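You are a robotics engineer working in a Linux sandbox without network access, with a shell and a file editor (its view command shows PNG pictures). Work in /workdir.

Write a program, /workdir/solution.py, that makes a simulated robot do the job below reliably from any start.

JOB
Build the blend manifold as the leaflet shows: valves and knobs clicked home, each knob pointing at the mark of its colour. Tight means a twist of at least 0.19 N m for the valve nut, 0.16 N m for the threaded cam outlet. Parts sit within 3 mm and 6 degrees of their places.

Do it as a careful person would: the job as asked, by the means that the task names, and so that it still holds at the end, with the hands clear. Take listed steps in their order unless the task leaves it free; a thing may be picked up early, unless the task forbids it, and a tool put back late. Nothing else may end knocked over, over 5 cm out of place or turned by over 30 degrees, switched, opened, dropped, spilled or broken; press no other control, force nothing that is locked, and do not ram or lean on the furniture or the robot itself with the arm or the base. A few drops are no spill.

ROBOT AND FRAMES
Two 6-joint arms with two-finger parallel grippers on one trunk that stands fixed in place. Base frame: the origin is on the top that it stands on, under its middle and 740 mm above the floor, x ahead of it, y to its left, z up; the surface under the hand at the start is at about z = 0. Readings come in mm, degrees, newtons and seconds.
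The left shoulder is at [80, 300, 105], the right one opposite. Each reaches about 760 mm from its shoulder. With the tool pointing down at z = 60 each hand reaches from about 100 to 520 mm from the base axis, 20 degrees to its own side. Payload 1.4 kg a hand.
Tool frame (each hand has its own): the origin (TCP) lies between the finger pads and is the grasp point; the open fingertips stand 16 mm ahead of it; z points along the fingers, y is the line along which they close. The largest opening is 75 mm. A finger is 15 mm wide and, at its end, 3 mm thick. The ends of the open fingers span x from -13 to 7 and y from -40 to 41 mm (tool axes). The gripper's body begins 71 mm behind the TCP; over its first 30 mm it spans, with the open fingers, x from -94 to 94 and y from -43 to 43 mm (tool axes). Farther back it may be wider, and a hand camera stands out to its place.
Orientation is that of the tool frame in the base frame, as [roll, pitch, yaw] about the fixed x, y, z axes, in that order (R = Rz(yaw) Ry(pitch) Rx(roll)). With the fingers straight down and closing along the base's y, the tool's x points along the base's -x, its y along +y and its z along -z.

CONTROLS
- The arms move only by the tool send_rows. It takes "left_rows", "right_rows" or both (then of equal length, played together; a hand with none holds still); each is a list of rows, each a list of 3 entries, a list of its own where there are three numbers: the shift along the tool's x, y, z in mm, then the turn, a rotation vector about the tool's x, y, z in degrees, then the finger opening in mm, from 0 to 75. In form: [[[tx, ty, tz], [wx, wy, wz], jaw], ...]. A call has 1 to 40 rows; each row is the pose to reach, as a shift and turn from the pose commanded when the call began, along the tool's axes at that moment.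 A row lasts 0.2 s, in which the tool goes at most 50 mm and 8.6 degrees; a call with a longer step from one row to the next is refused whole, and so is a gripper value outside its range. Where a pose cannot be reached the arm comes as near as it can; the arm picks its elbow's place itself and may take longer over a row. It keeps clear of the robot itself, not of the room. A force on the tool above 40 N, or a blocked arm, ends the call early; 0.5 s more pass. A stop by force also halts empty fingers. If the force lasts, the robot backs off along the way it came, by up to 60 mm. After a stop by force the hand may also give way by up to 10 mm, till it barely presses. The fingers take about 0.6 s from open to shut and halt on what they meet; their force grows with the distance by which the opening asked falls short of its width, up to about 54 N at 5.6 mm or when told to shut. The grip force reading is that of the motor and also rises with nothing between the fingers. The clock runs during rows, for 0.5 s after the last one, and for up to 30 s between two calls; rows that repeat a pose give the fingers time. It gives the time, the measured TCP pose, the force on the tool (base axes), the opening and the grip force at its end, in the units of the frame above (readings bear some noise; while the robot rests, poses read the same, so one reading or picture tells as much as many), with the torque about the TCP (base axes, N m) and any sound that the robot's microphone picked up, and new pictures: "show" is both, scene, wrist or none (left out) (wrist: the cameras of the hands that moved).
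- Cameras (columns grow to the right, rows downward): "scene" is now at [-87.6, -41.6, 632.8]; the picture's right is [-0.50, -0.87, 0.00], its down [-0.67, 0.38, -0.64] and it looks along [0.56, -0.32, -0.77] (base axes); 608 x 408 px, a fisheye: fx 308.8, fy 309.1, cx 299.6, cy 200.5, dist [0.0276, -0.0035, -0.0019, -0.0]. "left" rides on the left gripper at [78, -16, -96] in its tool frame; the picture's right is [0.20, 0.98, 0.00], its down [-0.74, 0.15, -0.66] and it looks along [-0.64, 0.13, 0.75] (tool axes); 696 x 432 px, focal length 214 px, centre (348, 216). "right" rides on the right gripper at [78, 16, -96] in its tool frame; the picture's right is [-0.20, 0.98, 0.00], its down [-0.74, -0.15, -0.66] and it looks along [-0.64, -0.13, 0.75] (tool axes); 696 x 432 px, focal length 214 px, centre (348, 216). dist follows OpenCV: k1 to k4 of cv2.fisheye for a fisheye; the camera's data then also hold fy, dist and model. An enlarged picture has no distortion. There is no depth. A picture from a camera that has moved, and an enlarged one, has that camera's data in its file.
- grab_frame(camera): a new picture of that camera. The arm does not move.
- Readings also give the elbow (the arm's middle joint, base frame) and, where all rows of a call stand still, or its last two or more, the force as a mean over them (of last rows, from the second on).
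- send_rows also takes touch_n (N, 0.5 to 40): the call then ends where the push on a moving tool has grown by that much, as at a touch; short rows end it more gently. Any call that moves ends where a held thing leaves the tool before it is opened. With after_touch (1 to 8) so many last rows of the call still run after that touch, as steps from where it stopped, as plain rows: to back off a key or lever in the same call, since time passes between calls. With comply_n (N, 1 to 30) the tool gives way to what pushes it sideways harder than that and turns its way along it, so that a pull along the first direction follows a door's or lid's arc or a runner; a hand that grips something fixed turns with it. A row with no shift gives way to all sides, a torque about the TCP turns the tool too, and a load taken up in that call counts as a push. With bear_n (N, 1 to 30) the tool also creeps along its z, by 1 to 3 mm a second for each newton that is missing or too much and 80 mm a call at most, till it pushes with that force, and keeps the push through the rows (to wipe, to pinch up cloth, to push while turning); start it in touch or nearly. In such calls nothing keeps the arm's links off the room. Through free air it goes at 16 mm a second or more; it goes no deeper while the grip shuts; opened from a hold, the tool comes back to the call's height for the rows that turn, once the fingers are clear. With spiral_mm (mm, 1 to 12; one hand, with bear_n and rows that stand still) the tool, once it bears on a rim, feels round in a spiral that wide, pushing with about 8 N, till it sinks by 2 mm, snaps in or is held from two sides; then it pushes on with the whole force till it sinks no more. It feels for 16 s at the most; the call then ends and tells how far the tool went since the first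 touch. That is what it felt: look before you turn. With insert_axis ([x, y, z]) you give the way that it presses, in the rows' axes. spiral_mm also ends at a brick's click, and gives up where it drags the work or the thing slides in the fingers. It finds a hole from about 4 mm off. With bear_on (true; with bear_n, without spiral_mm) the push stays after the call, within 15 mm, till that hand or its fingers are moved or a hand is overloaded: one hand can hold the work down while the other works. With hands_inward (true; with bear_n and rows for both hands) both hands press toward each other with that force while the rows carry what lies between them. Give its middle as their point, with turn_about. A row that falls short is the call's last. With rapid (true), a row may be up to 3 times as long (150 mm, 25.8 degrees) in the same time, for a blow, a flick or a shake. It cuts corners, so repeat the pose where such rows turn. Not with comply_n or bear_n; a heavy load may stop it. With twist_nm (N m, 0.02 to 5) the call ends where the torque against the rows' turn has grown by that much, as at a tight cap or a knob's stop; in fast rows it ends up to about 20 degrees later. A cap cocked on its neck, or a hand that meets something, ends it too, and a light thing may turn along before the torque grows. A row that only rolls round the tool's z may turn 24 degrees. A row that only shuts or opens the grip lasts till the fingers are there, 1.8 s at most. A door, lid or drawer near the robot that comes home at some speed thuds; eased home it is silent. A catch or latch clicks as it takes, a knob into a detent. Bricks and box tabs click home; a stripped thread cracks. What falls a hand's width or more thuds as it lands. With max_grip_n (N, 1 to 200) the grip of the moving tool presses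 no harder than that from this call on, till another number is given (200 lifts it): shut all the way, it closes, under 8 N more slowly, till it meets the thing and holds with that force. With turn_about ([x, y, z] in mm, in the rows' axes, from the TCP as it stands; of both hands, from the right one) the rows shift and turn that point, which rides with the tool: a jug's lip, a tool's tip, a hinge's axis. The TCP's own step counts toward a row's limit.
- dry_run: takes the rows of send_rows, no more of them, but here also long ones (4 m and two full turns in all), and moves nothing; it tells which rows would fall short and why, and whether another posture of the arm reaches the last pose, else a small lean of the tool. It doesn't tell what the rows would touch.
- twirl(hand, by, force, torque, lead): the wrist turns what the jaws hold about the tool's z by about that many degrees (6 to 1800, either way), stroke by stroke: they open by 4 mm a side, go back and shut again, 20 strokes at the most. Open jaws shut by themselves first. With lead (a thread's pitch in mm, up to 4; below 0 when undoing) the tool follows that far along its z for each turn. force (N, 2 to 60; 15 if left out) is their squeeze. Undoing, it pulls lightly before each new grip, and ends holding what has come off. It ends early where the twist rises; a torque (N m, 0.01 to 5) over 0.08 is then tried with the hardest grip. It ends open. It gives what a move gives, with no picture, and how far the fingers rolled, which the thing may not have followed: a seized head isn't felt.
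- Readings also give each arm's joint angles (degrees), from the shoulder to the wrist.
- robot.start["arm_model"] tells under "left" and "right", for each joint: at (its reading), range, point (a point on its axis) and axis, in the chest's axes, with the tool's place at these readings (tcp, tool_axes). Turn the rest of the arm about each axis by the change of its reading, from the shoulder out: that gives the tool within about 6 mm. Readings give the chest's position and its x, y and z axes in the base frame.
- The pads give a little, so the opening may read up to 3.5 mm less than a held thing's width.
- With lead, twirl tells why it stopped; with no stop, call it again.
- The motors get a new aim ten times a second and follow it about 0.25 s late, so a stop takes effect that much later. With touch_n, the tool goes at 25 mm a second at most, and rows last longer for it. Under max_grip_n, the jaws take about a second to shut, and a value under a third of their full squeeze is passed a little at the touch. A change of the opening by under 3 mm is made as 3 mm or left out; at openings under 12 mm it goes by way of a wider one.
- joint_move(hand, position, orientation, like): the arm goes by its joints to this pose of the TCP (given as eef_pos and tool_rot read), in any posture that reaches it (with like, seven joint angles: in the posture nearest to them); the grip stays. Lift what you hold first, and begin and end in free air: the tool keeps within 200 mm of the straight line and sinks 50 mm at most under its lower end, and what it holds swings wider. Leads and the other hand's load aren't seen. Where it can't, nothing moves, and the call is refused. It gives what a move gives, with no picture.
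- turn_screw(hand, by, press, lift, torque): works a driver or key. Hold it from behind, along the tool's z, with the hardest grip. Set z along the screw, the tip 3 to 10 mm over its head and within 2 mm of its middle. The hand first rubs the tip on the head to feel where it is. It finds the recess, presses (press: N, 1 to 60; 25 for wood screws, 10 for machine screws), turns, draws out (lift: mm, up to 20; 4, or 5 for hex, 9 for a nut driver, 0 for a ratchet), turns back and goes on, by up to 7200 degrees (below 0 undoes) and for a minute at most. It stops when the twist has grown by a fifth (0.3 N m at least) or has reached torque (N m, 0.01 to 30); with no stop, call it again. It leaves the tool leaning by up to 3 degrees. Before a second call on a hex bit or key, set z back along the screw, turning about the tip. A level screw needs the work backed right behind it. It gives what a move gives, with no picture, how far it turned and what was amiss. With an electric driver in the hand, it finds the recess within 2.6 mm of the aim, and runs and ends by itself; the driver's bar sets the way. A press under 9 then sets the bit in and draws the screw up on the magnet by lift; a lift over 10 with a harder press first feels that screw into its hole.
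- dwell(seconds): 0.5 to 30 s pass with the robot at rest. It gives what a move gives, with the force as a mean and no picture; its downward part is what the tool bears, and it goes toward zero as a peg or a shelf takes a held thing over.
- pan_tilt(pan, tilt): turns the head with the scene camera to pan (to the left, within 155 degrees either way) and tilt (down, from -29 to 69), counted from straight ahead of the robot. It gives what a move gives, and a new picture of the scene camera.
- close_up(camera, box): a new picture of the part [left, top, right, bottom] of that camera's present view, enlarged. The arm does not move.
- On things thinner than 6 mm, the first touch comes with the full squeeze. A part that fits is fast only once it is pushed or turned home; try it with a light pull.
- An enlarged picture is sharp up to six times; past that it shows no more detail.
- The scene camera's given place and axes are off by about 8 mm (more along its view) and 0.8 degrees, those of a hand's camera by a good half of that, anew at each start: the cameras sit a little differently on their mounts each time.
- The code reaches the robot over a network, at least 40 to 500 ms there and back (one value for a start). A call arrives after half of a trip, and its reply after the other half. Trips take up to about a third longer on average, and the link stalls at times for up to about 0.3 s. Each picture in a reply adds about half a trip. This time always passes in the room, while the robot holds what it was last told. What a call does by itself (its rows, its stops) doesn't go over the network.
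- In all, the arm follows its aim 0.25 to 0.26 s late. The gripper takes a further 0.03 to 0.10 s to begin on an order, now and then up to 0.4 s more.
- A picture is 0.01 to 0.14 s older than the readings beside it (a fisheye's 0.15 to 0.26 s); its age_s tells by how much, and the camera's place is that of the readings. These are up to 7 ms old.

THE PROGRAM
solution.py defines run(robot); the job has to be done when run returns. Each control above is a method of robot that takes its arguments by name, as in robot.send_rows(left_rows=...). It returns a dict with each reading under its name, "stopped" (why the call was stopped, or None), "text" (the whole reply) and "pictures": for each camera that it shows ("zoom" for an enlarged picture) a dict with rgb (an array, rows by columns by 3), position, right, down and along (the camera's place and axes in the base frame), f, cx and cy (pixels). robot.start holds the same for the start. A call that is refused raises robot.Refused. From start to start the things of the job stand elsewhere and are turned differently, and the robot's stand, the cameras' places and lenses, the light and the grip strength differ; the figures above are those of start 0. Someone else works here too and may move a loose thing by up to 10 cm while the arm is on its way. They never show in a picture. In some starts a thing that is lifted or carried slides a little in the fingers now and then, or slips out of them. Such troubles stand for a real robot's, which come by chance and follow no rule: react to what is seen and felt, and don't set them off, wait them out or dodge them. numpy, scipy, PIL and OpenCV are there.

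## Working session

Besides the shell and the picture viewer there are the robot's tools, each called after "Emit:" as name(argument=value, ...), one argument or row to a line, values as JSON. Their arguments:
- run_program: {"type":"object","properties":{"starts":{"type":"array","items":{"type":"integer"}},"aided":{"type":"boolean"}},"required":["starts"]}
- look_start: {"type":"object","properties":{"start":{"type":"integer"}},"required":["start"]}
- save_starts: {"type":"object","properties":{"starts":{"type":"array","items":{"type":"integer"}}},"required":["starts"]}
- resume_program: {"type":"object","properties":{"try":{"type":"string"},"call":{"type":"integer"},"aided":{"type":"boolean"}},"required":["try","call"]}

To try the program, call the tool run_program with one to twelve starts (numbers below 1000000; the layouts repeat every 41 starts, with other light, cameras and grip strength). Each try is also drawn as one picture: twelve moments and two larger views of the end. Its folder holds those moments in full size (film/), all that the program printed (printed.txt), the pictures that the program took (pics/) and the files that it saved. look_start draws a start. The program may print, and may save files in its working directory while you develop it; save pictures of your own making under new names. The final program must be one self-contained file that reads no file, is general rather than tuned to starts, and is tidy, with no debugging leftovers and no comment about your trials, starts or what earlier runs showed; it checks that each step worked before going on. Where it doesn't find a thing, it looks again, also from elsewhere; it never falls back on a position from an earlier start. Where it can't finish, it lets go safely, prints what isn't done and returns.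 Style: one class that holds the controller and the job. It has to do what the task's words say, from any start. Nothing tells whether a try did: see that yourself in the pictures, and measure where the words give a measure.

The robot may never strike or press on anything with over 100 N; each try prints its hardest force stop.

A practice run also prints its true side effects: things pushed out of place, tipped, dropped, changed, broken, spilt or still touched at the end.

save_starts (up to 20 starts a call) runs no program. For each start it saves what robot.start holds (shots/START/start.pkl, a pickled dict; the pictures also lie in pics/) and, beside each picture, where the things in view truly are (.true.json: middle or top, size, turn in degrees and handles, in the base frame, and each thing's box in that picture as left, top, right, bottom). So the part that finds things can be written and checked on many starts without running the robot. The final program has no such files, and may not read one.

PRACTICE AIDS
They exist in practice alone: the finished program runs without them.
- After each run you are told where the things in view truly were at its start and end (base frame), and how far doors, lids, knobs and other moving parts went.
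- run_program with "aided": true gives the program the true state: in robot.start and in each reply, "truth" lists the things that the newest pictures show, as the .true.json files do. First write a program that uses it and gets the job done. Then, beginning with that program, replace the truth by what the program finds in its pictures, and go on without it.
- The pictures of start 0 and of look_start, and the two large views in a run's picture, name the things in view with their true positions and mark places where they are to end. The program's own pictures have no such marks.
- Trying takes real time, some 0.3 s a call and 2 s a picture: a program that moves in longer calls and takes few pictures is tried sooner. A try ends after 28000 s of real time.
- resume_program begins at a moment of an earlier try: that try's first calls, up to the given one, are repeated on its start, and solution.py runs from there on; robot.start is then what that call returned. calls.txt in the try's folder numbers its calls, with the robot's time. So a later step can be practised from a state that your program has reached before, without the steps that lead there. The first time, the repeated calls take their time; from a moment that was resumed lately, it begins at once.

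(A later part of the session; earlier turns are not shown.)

```bash
cd /workdir; ls; cat build.sh; wc -l p?*.py blend.py; cat stub_job.txt
```

```text
D.npy
L.py
L.sh
S.py
__pycache__
a.txt
b.txt
bak10
bak5
bak6
bak7
bak8
bak9
blend.py
build.sh
cal.pkl
cal2.pkl
dev.py
devrun.py
e1.py
e2.py
e3.py
ed.py
fits
holds.pkl
m1.png
m2.png
mech.py
mem.txt
mont.py
p1.py
p1_old.py.txt
p2.py
p3.py
p4.py
p5.py
p6.py
parts.pkl
pics
refac.py
refac2.py
resume.txt
runs
sets.pkl
shots
show.py
showm.py
solution.py
start0
stiff.pkl
stub_job.txt
t1.py
t10.py
t11.py
t12.py
t13.py
t14.py
t15.py
t16.py
t17.py
t18.py
t19.py
t2.py
t20.py
t21.py
t22.py
t23.py
t24.py
t25.py
t26.py
t27.py
t28.py
t29.py
t3.py
t30.py
t31.py
t32.py
t33.py
t34.py
t35.py
t36.py
t37.py
t38.py
t39.py
t4.py
t40.py
t41.py
t42.py
t43.py
t44.py
t45.py
t46.py
t47.py
t48.py
t49.py
t5.py
t50.py
t51.py
t52.py
t6.py
t60.py
t61.py
t62.py
t63.py
t64.py
t65.py
t66.py
t67.py
t68.py
t69.py
t7.py
t70.py
t71.py
t72.py
t73.py
t74.py
t75.py
t76.py
t77.py
t78.py
t8.py
t9.py
v1.py
var.txt
vt.py
vw.py
woods.pkl
cd /workdir; cat p[0-9].py > blend.py
   332 p1.py
   225 p2.py
   151 p3.py
   177 p4.py
   514 p5.py
   512 p6.py
  1911 blend.py
  3822 total
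import os; os.environ["OPENBLAS_NUM_THREADS"]="1"
import sys; sys.path.insert(0,'/workdir')
from devrun import *
def run(robot): job(robot,13)
```

```bash
cd /workdir; sh build.sh; sed -n 1,560p blend.py
```

```text
"""Builds the blend manifold: check balls, valves, nuts, knobs and the outlet.

Lengths are in mm, angles in degrees, poses are 4 x 4 matrices in the base frame.
Things are found by fitting their shapes to pictures. The arms are calibrated on the manifold and the board.
"""
from contextlib import suppress
from functools import lru_cache
from types import SimpleNamespace as Record

import cv2
import numpy as np
from scipy.optimize import approx_fprime
from scipy.spatial import ConvexHull, QhullError
from scipy.spatial.transform import Rotation

# ---------------------------------------------------------------- geometry

UP = np.array([0.0, 0.0, 1.0])


def frame(place=(0, 0, 0), turn=(0, 0, 0)):
    """The pose with this origin and rotation vector."""
    pose = np.eye(4)
    pose[:3, :3] = cv2.Rodrigues(np.radians(np.array(turn, float)))[0]
    pose[:3, 3] = place
    return pose


def turned(axis, angles):
    """Turns about the axis "x", "y" or "z", for one angle or a stack of them."""
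    first, second = {"x": (1, 2), "y": (2, 0), "z": (0, 1)}[axis]
    poses = np.tile(np.eye(4), np.shape(angles) + (1, 1))
    poses[..., first, first] = poses[..., second, second] = np.cos(np.radians(angles))
    poses[..., second, first] = np.sin(np.radians(angles))
    poses[..., first, second] = -poses[..., second, first]
    return poses


def inverse(pose):
    return np.linalg.inv(pose)


def offset(pose):
    """Origin and rotation vector of a pose, as six numbers."""
    return np.concatenate([pose[..., :3, 3], Rotation.from_matrix(pose[..., :3, :3]).as_rotvec(degrees=True)], -1)


def carried(pose, points):
    """Points of the pose's own frame, given in the frame that it stands in."""
    origin = pose[..., :3, 3] if np.ndim(points) == 1 else pose[..., None, :3, 3]
    return np.asarray(points, float) @ np.swapaxes(pose[..., :3, :3], -1, -2) + origin


def shifted(pose, shift):
    result = pose.copy()
    result[..., :3, 3] += shift
    return result


def nudged(pose, step):
    """The pose after a shift and a turn about its own origin, both along the base axes."""
    result = frame(turn=step[3:]) @ pose
    result[:3, 3] = pose[:3, 3] + step[:3]
    return result


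def posed(place, heading=0, tilt=0):
    """Pose of a thing whose z leans by tilt toward heading."""
    return frame(place) @ turned("z", heading) @ turned("y", tilt)


def tilt_of(pose):
    return np.degrees(np.arccos(np.clip(pose[..., 2, 2], -1, 1)))


def heading_of(vector):
    return np.degrees(np.arctan2(vector[1], vector[0]))


def wrapped(angle):
    return (angle + 180) % 360 - 180


def distance(a, b):
    return float(np.linalg.norm(np.asarray(a) - b))


# ---------------------------------------------------------------- shapes

def circle(radius, z, centre=(0, 0), count=32):
    angle = np.arange(count) * 2 * np.pi / count
    return np.c_[centre[0] + radius * np.cos(angle), centre[1] + radius * np.sin(angle), np.full(count, float(z))]


def piece(colour, points):
    """The convex hull of these points, in one colour."""
    return Record(colour=colour, points=np.array(points, float))


def lathe(colour, *profile, centre=(0, 0), count=32):
    """A convex solid of revolution from (radius, z) pairs."""
    return piece(colour, np.vstack([circle(radius, z, centre, count) for radius, z in profile]))


def prism(colour, corners, zs):
    return piece(colour, [(x, y, z) for x, y in corners for z in zs])


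def block(colour, xs, ys, zs):
    return prism(colour, [(x, y) for x in xs for y in ys], zs)


def shape(solids, prints=()):
    """Solids, and prints: flat pieces that lie on their tops or undersides."""
    return Record(solids=list(solids), prints=list(prints), points=np.vstack([solid.points for solid in solids]))


def skin(solids, spacing):
    """Points spread over the edges of these solids."""
    points = []
    for solid in solids:
        for triangle in solid.points[ConvexHull(solid.points).simplices]:
            for start, end in zip(triangle, np.roll(triangle, 1, 0)):
                points.append(np.linspace(start, end, int(distance(start, end) / spacing) + 2))
    points = np.vstack(points)
    return points[np.unique(np.round(points / spacing), axis=0, return_index=True)[1]]


def knob_shape(colour):
    return shape([lathe(colour, (16, -9.5), (16, 7.8), (14.5, 9.5)),
                  prism(colour, [(24.7, 0), (11.6, 7.4), (11.6, -7.4)], (-9.5, 9.5))],
                 [block("any", (2, 21), (-1.3, 1.3), (9.8,)), lathe("any", (4.2, -9.5))])


COLOURS = ("blue", "yellow", "green")
LATITUDES = np.radians(np.arange(-84, 85, 12))
PARTS = {
    "ball": shape([lathe("white", *zip(8 * np.cos(LATITUDES), 8 * np.sin(LATITUDES)))]),
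    "valve": shape([lathe("white", (8.7, -22.5), (9.9, -21.3), (9.9, -8.5)),
                    lathe("white", (14, -8.5), (14, -4.7)),
                    lathe("white", (8.7, -4.7), (8.7, 9.5), (7.7, 10.5)),
                    lathe("brass", (3.9, 10.5), (3.9, 21.5), (3, 22.5))],
                   [lathe("brass", (3.9, 21.5))]),
    "nut": shape([lathe("black", (21.1, -9), (21.1, 8), (20.3, 9))],
                 [lathe("any", (9.6, 9)), lathe("any", (15.5, -9))]),
    "outlet": shape([lathe("black", (8.3, -25), (9.8, -23.6), (9.8, -12.6)),
                     lathe("black", (15.2, -12.6), (15.2, -2)),
                     lathe("black", (11.8, -2), (11.8, 6.3)),
                     lathe("black", (9.5, 6.3), (9.5, 16.2)),
                     lathe("black", (11.8, 16.2), (11.8, 22.8), (10.5, 25))],
                    [lathe("any", (7, 25)), lathe("any", (7, -25))]),
    **{colour: knob_shape(colour) for colour in COLOURS},
}

# How a part rests on a level top (the tilt of its axis, the height of its middle, and perhaps a spin about its axis):
# as found, as set down, after a fall, and as let go so that it topples back toward upright.
RESTS = {"ball": ((0, 8),), "valve": ((90, 14), (0, 22.5), (110, 11.5), (72, 16)), "outlet": ((96, 14), (0, 25)),
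         "nut": ((0, 9),), **dict.fromkeys(COLOURS, ((0, 9.5),))}
STAGING_RESTS = {"valve": ((0, 22.5), (72, 16))}
TUMBLED = {"nut": ((180, 9), (90, 21)), "outlet": ((180, 25),),
           **dict.fromkeys(COLOURS, ((180, 9.5), *((90, 16, spin) for spin in (52, 105, 155))))}
TIPPED = {"nut": ((180, 9), (100, 22), (42, 21)),
          **dict.fromkeys(COLOURS, ((180, 9.5), (105, 18, 180), *((42, 18, spin) for spin in (-130, -55, 55, 130))))}
COLOUR_OF = {kind: model.solids[0].colour for kind, model in PARTS.items()}

# The manifold's frame lies on the table; x points away from the marks, y toward the blue bore.
PLATE_TOP, BLOCK_TOP, BOSS_TOP = 10.0, 46.0, 61.5
BORES = (112.5, 37.5, -37.5)
OUTLET_HOLE = -110.2
BLOCK_SPAN = ((-45.1, 45.1), (-142.9, 152.3))
BLOCK_FACE = [block("grey", *BLOCK_SPAN, (BLOCK_TOP,))]
BOSSES = [lathe("grey", (15.5, BLOCK_TOP), (15.5, BOSS_TOP), centre=(0, y)) for y in BORES]
BARBS = [block("black", (45, 78), (y - 7, y + 7), (18, 34)) for y in BORES]
MARKS = [prism(colour, [(-24.5, y), (-42.9, y + 15.4), (-42.9, y - 15.4)], (BLOCK_TOP,))
         for colour, y in zip(COLOURS, BORES)]
BORE_MOUTHS = [lathe("hole", (10.37, BOSS_TOP - 1.7), centre=(0, y)) for y in BORES]
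MOUTHS = BORE_MOUTHS + [lathe("hole", (10.26, BLOCK_TOP), centre=(0, OUTLET_HOLE))]
MANIFOLD = shape([block("white", (-56, 56), (-168, 178), (0, PLATE_TOP)),
                  block("grey", *BLOCK_SPAN, (PLATE_TOP, BLOCK_TOP)), *BOSSES, *BARBS], BLOCK_FACE + MARKS + MOUTHS)
# Where each part goes, in the leaflet's order: its kind and its place along the manifold.
STEPS = ([(kind, y) for kind in ("ball", "valve", "nut") for y in BORES]
         + list(zip(COLOURS, BORES)) + [("outlet", OUTLET_HOLE)])
# Heights of a part's middle on the manifold: clear of all, just over the rim, set on its seat, and home.
HEIGHTS = {kind: Record(look=clear + 25, clear=clear, near=near, set_on=set_on, home=home,
                        low=set_on if kind == "ball" else home)
           for kind, (clear, near, set_on, home) in {
               "ball": (78, 78, 69.5, 34), "valve": (91, 91, 81.5, 70), "nut": (108, 81, 66, 60),
               "outlet": (78, 78, 64, 59), **dict.fromkeys(COLOURS, (109, 108, 90, 90))}.items()}
CLICKING, THREADED = ("valve", *COLOURS), ("nut", "outlet")
PITCH, THREAD, OVERRUN = 2.0, 1080, 500
PLACE_TOLERANCE, TURN_TOLERANCE = 3, 6

BOARD_TOP = 8.8
SOCKETS = [((x, pitch * n), outer, inner, top)
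           for x, pitch, outer, inner, top in ((28.2, 56, 13.7, 10.6, 17), (-29.9, 48, 8.7, 5.4, 14.2))
           for n in (-1, 0, 1)]
BOARD = shape([block("grey", (-52, 52), (-78, 78), (0, BOARD_TOP))]
              + [lathe("grey", (outer, BOARD_TOP), (outer, top), centre=centre) for centre, outer, _, top in SOCKETS],
              [block("grey", (-51.6, 51.6), (-77.5, 77.5), (BOARD_TOP,))]
              + [lathe("any", (radius, top), centre=centre) for centre, *radii, top in SOCKETS for radius in radii])
ANCHORS = {"manifold": MANIFOLD, "board": BOARD}
# The leaflet's frame lies under the middle of its front edge; x points to its back.
LEAFLET_SIDE = ((0, 4), (150, 263), (158, 263), (193, 0), (0, 0))
LEAFLET = shape([piece("white", [(x, y, z) for x, z in LEAFLET_SIDE for y in (-210, 210)])],
                [block("wood", (-45, 0), (-230, 230), (0,))])
LEAFLET_FACE = shape([piece("white", LEAFLET.points[:4])])
WALL = block("wall", (400, 700), (-1500, 1500), (0, 800))

# ---------------------------------------------------------------- the robot

SIDES = {"left": -1, "right": 1}
SHOULDERS = {"left": (60, 300, 105), "right": (60, -300, 105)}
JOINT_RANGE = np.array([[-148, 173], [-88, 118], [2, 175], [-88, 88], [20, 160], [-118, 118]], float)
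LINKS = np.array([[0, 0, 0], [20, 0, 0], [0, 0, 264], [-60, 0, 245], [0, 0, 73.9], [0, 0, 0], [44.1, 0, 166.3]])
LINK_MASS = (1.3, 1.0, 0.45, 0.4, 0.55)
# Degrees by which each joint sags unread for a N m, its play, and degrees by which its motor yields to a N m.
SAG = np.array([0, 0.045, 0.04, 0.37, 0.15, 0])
PLAY = np.array([0, 0, 0, 0.11, 0.18, 0])
YIELD = np.array([0.25, 0.25, 0.25, 2.3, 3.5, 5])
TUCKED = np.array([0, -10, 95, 80, 90, 0.0])
PARKED = np.array([-140, 35, 45, 80, 90, 0.0])
INMOST_SWING = 45  # any farther in, a tucked hand comes near the mast
DOWNWARD = np.diag([-1.0, 1, -1, 1])

# A finger's sections in the tool frame: z, the x of its slanted side, and its thickness.
FINGER = ((16, -5.5, 2), (0, -18, 4.5), (-22, -38, 10), (-39, -59, 17), (-52, -90, 24), (-69, -94, 24))
PALM = [block("black", (-94, 7), (-43, 43), (-88, -69)), block("black", (0, 7), (-30, 30), (-69, -61)),
        block("black", (-92, -70), (-15, 15), (-108, -88)),
        lathe("black", (30, -145), (30, -88), centre=(-44, 0), count=8)]
LINK_SOLIDS = (
    [lathe("black", (40, -105), (44, -40), (44, 30), count=8)],
    [block("white", (-33, 33), (-36, 36), (-33, 297))],
    [block("black", (-92, 36), (-42, 42), (-36, 70)), block("white", (-92, -28), (-32, 32), (70, 275))],
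    [block("black", (-45, 45), (-35, 35), (-30, 105))],
    [block("black", (-60, 45), (-33, 33), (-33, 33))])
STAND = [lathe("black", (54, 0), (54, 46)), lathe("black", (36, 46), (36, 100)),
         piece("black", np.vstack([circle(25, 100, (-15, 0)), circle(25, 480, (-135, 0))]))]
FOOT_PLATES = [block("black", (22, 98), (y - 101, y + 101), (0, 5)) for y in (-300, 300)]


def fingers(jaw):
    return [piece("black", [(x, side * (jaw / 2 + y), z) for z, slant, thickness in sections
                            for x in (slant, 6.5) for y in (0, thickness)])
            for sections in zip(FINGER, FINGER[1:]) for side in (-1, 1)]


def camera_solids(side):
    middle = 16 * side
    return [piece("black", [(x, middle + y, z) for x, z in ((80, -127), (100, -108), (85, -91), (64, -108))
                            for y in (-17, 17)]),
            block("black", (-17, 80), (-8, 8) + np.array(middle / 2), (-131, -112))]


@lru_cache(maxsize=None)
def hand_points(side, jaw):
    """Points on the gripper in the tool frame, and the room that each of them should keep."""
    points = np.vstack([skin(fingers(jaw)[:2], 5), skin(fingers(jaw)[2:], 14), skin(PALM + camera_solids(side), 22)])
    return points, np.clip((16 - points[:, 2]) / 10, 0, 9)


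FOREARM_POINTS = {2: skin([block("white", (-92, -28), (-32, 32), (150, 275))], 45),
                  3: skin(LINK_SOLIDS[3], 45), 4: skin(LINK_SOLIDS[4], 45)}
PART_POINTS = {kind: skin(model.solids, 8) for kind, model in PARTS.items()}


def link_frames(hand, joints):
    """Poses of the six links and of the tool, for one set of joint angles or a stack of them."""
    angles = np.moveaxis(np.asarray(joints, float), -1, 0)
    side = hand.side
    turns = (turned("z", side * angles[0]), *turned("y", angles[1:4]),
             turned("x", side * (angles[4] - 90)), turned("z", side * angles[5]), np.eye(4))
    pose, frames = hand.base, []
    for link, turn in zip(LINKS, turns):
        pose = pose @ shifted(turn, link)
        frames.append(pose)
    return frames


def tool_pose(hand, joints):
    return link_frames(hand, joints)[-1]


def joints_for(hand, poses):
    """Joint angles for one tool pose or a stack of them; NaN where the arm is too short."""
    poses = inverse(hand.base) @ poses
    side, axes = hand.side, poses[..., :3, :3]
    wrist = poses[..., :3, 3] - axes @ LINKS[6]
    swing = np.arctan2(wrist[..., 1], wrist[..., 0])
    cos, sin = np.cos(swing)[..., None], np.sin(swing)[..., None]
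    ahead = cos * axes[..., 0, :] + sin * axes[..., 1, :]
    across = cos * axes[..., 1, :] - sin * axes[..., 0, :]
    pitch = np.arctan2(ahead[..., 2], axes[..., 2, 2]) % (2 * np.pi)
    x = np.hypot(wrist[..., 0], wrist[..., 1]) - LINKS[1, 0] - LINKS[4, 2] * np.sin(pitch)
    z = wrist[..., 2] - LINKS[4, 2] * np.cos(pitch)
    upper, fore = LINKS[2, 2], np.linalg.norm(LINKS[3])
    with np.errstate(invalid="ignore"):
        bend = np.arccos((x * x + z * z - upper ** 2 - fore ** 2) / (2 * upper * fore))
    shoulder = np.arctan2(x, z) - np.arctan2(fore * np.sin(bend), upper + fore * np.cos(bend))
    elbow = bend + np.arctan2(-LINKS[3, 0], LINKS[3, 2])
    return np.degrees(np.stack([side * swing, shoulder, elbow, pitch - shoulder - elbow,
                                np.pi / 2 - side * np.arcsin(np.clip(across[..., 2], -1, 1)),
                                side * np.arctan2(across[..., 0], across[..., 1])], -1))


def joint_room(joints):
    """Degrees left to the nearest joint stop; a nearly straight elbow counts as one."""
    room = np.minimum(joints - JOINT_RANGE[:, 0], JOINT_RANGE[:, 1] - joints).min(-1)
    return np.nan_to_num(np.minimum(room, (joints[..., 2] - 22) / 2), nan=-99)


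def weight_torque(hand, joints):
    """Torque of the arm's own weight about each joint, in N m."""
    frames = link_frames(hand, np.nan_to_num(joints))
    origins = [pose[..., :3, 3] for pose in frames]
    forward = frames[5][..., :3, 2]
    centres = [(origins[n] + origins[n + 1]) / 2 for n in (1, 2, 3)] + [origins[4] + n * forward for n in (20, 75)]
    torque = np.zeros(np.shape(joints))
    for joint in range(1, 5):
        axis = frames[joint][..., :3, 1] if joint < 4 else hand.side * frames[joint][..., :3, 0]
        lever = sum(mass * (centre - origins[joint]) for mass, centre in list(zip(LINK_MASS, centres))[joint - 1:])
        torque[..., joint] = 9.81e-3 * np.cross(axis, -lever)[..., 2]
    return torque


def joint_path(hand, stations, pace=(38, 7.5)):
    """Joint angles that lead through the stations; the tool goes and turns by no more than pace in a step."""
    path = []
    for start, end in zip(stations, stations[1:]):
        poses = tool_pose(hand, np.linspace(start, end, 9))
        steps = np.linalg.norm(offset(inverse(poses[:-1]) @ poses[1:]).reshape(-1, 2, 3), axis=2)
        path.append(np.linspace(start, end, int(8 * (steps / pace).max()) + 2)[1:])
    return np.vstack(path)


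# ---------------------------------------------------------------- pictures

TOE = 10  # with this added to a pixel's values, a colour cast is a plain factor on each of them
PLAIN_MIX = np.float32([1, -1.64, 0.64])  # this mix of their logs is the same for wood and for every grey
WOOD = np.float32([128, 103, 72])
OVEREXPOSED = 215


def log_colours(rgb):
    """Brightness, warmth and greenness of each pixel, on a log scale."""
    return np.log(rgb + 4) @ np.float32([(1 / 3, 1, -0.5), (1 / 3, 0, 1), (1 / 3, -1, -0.5)])


def restored_logs(rgb, palette):
    """Logs of the colour channels; where a strong cast washes one out, it is reckoned from the other two."""
    logs = np.log(rgb + TOE)
    lacks = (palette.mix - logs @ PLAIN_MIX)[..., None] / PLAIN_MIX
    return logs + lacks.clip(0) * (palette.washed_out & (rgb > OVEREXPOSED))


def palette_of(picture):
    """How a camera shows colours, going by the table: the warmest thing that fills much of its picture."""
    rgb = cv2.blur(picture["rgb"].astype(np.float32), (3, 3))[::3, ::3].reshape(-1, 3)
    rgb = rgb[rgb.sum(1) >= np.percentile(rgb.sum(1), 25)]
    palette = Record(washed_out=(rgb > OVEREXPOSED).mean(0) > 0.3,
                     mix=np.median(np.log(rgb[rgb.max(1) < OVEREXPOSED] + TOE) @ PLAIN_MIX))
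    logs = restored_logs(rgb, palette)
    warmth = logs[:, 0] - logs[:, 2]
    gains = np.median(logs[warmth > np.percentile(warmth, 90) - 0.12], 0) - np.log(WOOD + TOE)
    palette.cast, palette.wood = gains - gains.mean(), log_colours((WOOD + TOE) * np.exp(gains.mean()) - TOE)
    return palette


def above(value, level, width):
    return np.clip(0.5 + (value - level) / width, 0, 1)


def colour_maps(rgb, wood, blur):
    """How much each pixel looks like each material, from 0 to 1; brightness counts against the wood round it."""
    def smoothed(image):
        small = cv2.resize(image, (width // 8, height // 8), interpolation=cv2.INTER_AREA)
        return cv2.resize(cv2.GaussianBlur(small, (0, 0), blur / 8), (width, height))

    light, warm, green = cv2.split(log_colours(rgb) - wood)
    is_wood = ((abs(warm) < 0.1) & (abs(green) < 0.06)).astype(np.float32)
    height, width = light.shape
    light = light - smoothed(light * is_wood) / (smoothed(is_wood) + 0.08)
    lit = above(light, -1.5, 0.4)
    plain = above(-abs(green + 0.04), -0.14, 0.1)
    black = above(-light - 1.5 * warm, 0.85, 0.4) * above(-light, 0.2, 0.2)
    return {
        "wood": above(-abs(warm), -0.17, 0.12) * plain * above(light, -0.9, 0.3),
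        "white": (above(-abs(warm + 0.36), -0.17, 0.12) * plain
                  * above(light - 1.5 * np.maximum(-0.4 - warm, 0), -0.15, 0.3)),
        "black": np.maximum(black * above(warm, -0.5, 0.12) * plain, above(-light, 1.15, 0.3)),
        "glossy black": plain * (above(-abs(warm + 0.36), -0.2, 0.12) * above(-light, 0.05, 0.3)
                                 + above(-light - 4 * warm.clip(0), 0.65, 0.3)),
        "hole": above(-light, 1.0, 0.8),
        "grey": above(-warm, 0.3, 0.4) * above(light, -0.95, 0.4) * above(-light, -0.15, 0.4) * above(warm, -0.9, 0.2),
        "brass": above(warm + 2 * green, 0.35, 0.4) * above(warm, 0.1, 0.2) * lit,
        "blue": above(-warm, 0.9, 0.4) * above(-green, -0.15, 0.1) * lit,
        "yellow": above(warm + 2 * green, 0.9, 0.8) * above(green, 0.12, 0.1) * lit,
        "green": above(green, 0.17, 0.25) * above(-warm, 0.1, 0.2) * lit,
    }


def make_view(picture, camera, palette):
    """A picture, rid of its colour cast, with its camera's pose and its colour maps."""
    logs = restored_logs(cv2.GaussianBlur(picture["rgb"].astype(np.float32), (0, 0), 0.8), palette)
    rgb = (np.exp(logs - palette.cast) - TOE).clip(0)
    return Record(rgb=rgb, maps=colour_maps(rgb, palette.wood, 40 * picture["f"] / max(camera[2, 3], 150)),
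                  camera=camera, f=picture["f"], middle=np.array([picture["cx"], picture["cy"]]) - 0.5)


def seen_from(view, pose):
    """The same view with all places counted in the frame of this pose."""
    return Record(**{**vars(view), "camera": inverse(pose) @ view.camera})


def given_camera(picture):
    pose = frame(picture["position"])
    pose[:3, :3] = Rotation.from_matrix(np.c_[picture["right"], picture["down"], picture["along"]]).as_matrix()
    return pose


def pixels_of(view, points):
    """Where points given in the camera's frame show in the picture."""
    return view.middle + view.f * points[..., :2] / np.maximum(points[..., 2:], 4)


def project(view, points):
    return pixels_of(view, carried(inverse(view.camera), points))


def on_plane(view, pixels, height):
    """The points at this height that show at these pixels."""
    flat = (np.asarray(pixels, float) - view.middle) / view.f
    rays = np.concatenate([flat, np.ones(flat.shape[:-1] + (1,))], -1) @ view.camera[:3, :3].T
    eye = view.camera[:3, 3]
    return eye + rays * ((height - eye[2]) / np.minimum(rays[..., 2:], -1e-3))


def visible(pixels, hidden):
    height, width = hidden.shape
    inside = (pixels > 2).all(-1) & (pixels < (width - 3, height - 3)).all(-1)
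    index = np.clip(pixels, 0, (width - 1, height - 1)).astype(int)
    return inside & ~hidden[index[..., 1], index[..., 0]]


def fill_hull(image, pixels, value):
    corners = cv2.convexHull((np.clip(pixels, -2e4, 2e4) * 16).astype(np.int32))
    cv2.fillConvexPoly(image, corners, value, cv2.LINE_8, 4)


def silhouette(view, solids, pose, margin):
    """The pixels of these solids, grown by a margin in mm."""
    mask, into_camera = np.zeros(view.rgb.shape[:2], np.uint8), inverse(view.camera) @ pose
    for solid in solids:
        points = carried(into_camera, solid.points)
        if points[:, 2].min() < 5:
            ahead, behind = points[points[:, 2] >= 5], points[points[:, 2] < 5]
            share = (ahead[:, None, 2:] - 5) / (ahead[:, None, 2:] - behind[None, :, 2:])
            points = np.vstack([ahead, (ahead[:, None] + share * (behind[None] - ahead[:, None])).reshape(-1, 3)])
        if len(points):
            fill_hull(mask, pixels_of(view, (points[:, None] + circle(margin, 0, count=6)).reshape(-1, 3)), 1)
    return mask > 0


def facing_prints(view, model, pose):
    """The prints that the camera sees; a hole only counts where it is seen from well above."""
    eye, prints = carried(inverse(pose), view.camera[:3, 3]), []
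    for patch in model.prints:
        middle = patch.points.mean(0)
        steepness = (eye - middle)[2] / distance(eye, middle) * (-1 if middle[2] < 0 else 1)
        if steepness > (0.7 if patch.colour == "hole" else 0.2):
            prints.append(patch)
    return prints


def outline(view, model, pose, with_solids=True):
    """Points on the model's visible edges: place, outward direction in the picture, and colour."""
    into_camera = inverse(view.camera) @ pose
    solids, prints = model.solids if with_solids else [], facing_prints(view, model, pose)
    found, hulls = [], []
    for item in solids + prints:
        pixels = pixels_of(view, carried(into_camera, item.points))
        order = cv2.convexHull(pixels.astype(np.float32), returnPoints=False)[:, 0]
        order = np.r_[order, order[0]]
        steps = np.diff(pixels[order], axis=0)
        normals = np.c_[steps[:, 1], -steps[:, 0]] / (np.linalg.norm(steps, axis=1, keepdims=True) + 1e-9)
        run = np.r_[0, np.cumsum(np.linalg.norm(np.diff(item.points[order], axis=0), axis=1))]
        stations = (np.arange(count := int(np.clip(run[-1] / 1.5, 30, 120))) + 0.5) * run[-1] / count
        points = np.stack([np.interp(stations, run, item.points[order, axis]) for axis in range(3)], 1)
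        found.append((points, normals[np.searchsorted(run, stations) - 1], item.colour))
        hulls.append((normals, (normals * pixels[order[:-1]]).sum(1)))
    edges = []
    for number, (points, normals, colour) in enumerate(found):
        keep = np.ones(len(points), bool)
        if number < len(solids):
            beyond = pixels_of(view, carried(into_camera, points)) + 1.5 * normals
            for other, (sides, levels) in enumerate(hulls[:len(solids)]):
                if other != number:
                    keep &= (beyond @ sides.T - levels).max(1) > 0
        edges.append((points[keep], normals[keep], np.full(keep.sum(), colour, "U8")))
    if not edges:
        return np.zeros((0, 3)), np.zeros((0, 2)), np.zeros(0, "U8")
    return tuple(np.concatenate(column) for column in zip(*edges))


def find_edges(view, hidden, pixels, normals, colours, reach, sharp):
    """How far along each normal the picture's edge lies, and whether there is one."""
    steps = np.arange(-reach - 2, reach + 2.01, 0.5)
    grid = (pixels[:, None] + steps[:, None] * normals[:, None]).astype(np.float32)
    match = np.zeros(grid.shape[:2], np.float32)
    for colour in set(colours) - {"any"}:
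        rows = colours == colour
        match[rows] = cv2.remap(view.maps[colour], grid[rows], None, cv2.INTER_LINEAR)
    strength = match[:, :-6] - match[:, 6:]
    if sharp:
        rgb = cv2.remap(view.rgb, grid, None, cv2.INTER_CUBIC)
        brightness = np.linalg.norm(rgb, axis=2).mean(1, keepdims=True)
        contrast = np.linalg.norm(rgb[:, :-6] - rgb[:, 6:], axis=2) / (0.45 * brightness + 10)
        plausible = (colours == "any") | (match[:, :len(steps) // 2].max(1) > 0.35)
        strength = contrast * plausible[:, None]
    steps = steps[3:-3]
    best = np.clip(np.argmax(strength * np.exp(-0.4 * (steps / reach) ** 2), 1), 1, len(steps) - 2)
    before, peak, after = (strength[np.arange(len(best)), best + k] for k in (-1, 0, 1))
    shift = steps[best] + 0.25 * np.clip((before - after) / np.minimum(before - 2 * peak + after, -1e-6), -2, 2)
    return shift, (peak > 0.22) & visible(pixels + shift[:, None] * normals, hidden)


def fit_edges(view, hidden, model, pose, spread, reach=3, with_solids=True, pivot=None):
    """Fits a model's pose to the edges that lie within reach of its outline.

    The spread is the doubt about the first pose, as shifts and turns about the pivot along the base axes.
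    The result's support is the share of the visible outline that lies on edges.
    """
    pivot = pose[:3, 3] if pivot is None else pivot
    prior, total = np.diag(1 / np.array(spread, float) ** 2), np.zeros(6)
    for width in [w for w in (8, 6, 4, 3, 1.5, 0.8, 0.5, 0.5) if w <= reach]:
        points, normals, colours = outline(view, model, pose, with_solids)
        world = carried(pose, points)
        local = carried(inverse(view.camera), world)
        shown = (local[:, 2] > 15) & visible(pixels_of(view, local), hidden)
        if shown.sum() < 12:
            return Record(pose=pose, support=0.0, hits=0, information=np.zeros((6, 6)))
        world, local, normals, colours = world[shown], local[shown], normals[shown], colours[shown]
        scale = view.f / local[:, 2]
        window = max(2.0, round(width * np.median(scale)))
        shifts, good = find_edges(view, hidden, pixels_of(view, local), normals, colours, window, width < 1)
        across = np.c_[normals, -(normals * local[:, :2]).sum(1) / local[:, 2]] @ view.camera[:3, :3].T
        rows = np.c_[across, np.radians(np.cross(world - pivot - total[:3], across))][good]
        gaps, widths = (shifts / scale)[good], np.maximum(width / 3, 0.45 / scale)[good]
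        step = np.zeros(6)
        for _ in range(5):
            weights = 0.25 / widths ** 2 / (1 + ((gaps - rows @ step) / widths) ** 2) ** 1.5
            information = rows.T @ (rows * weights[:, None])
            step = np.linalg.solve(information + prior, rows.T @ (gaps * weights) - prior @ total)
        about = frame(pivot + total[:3])
        pose = nudged(about, step) @ inverse(about) @ pose
        total += step
    hits = int((abs(gaps - rows @ step) < np.maximum(2 * widths, 0.55)).sum())
    return Record(pose=pose, support=hits / shown.sum(), hits=hits, information=information)


def slide_match(view, hidden, model, poses, grain, reach):
```

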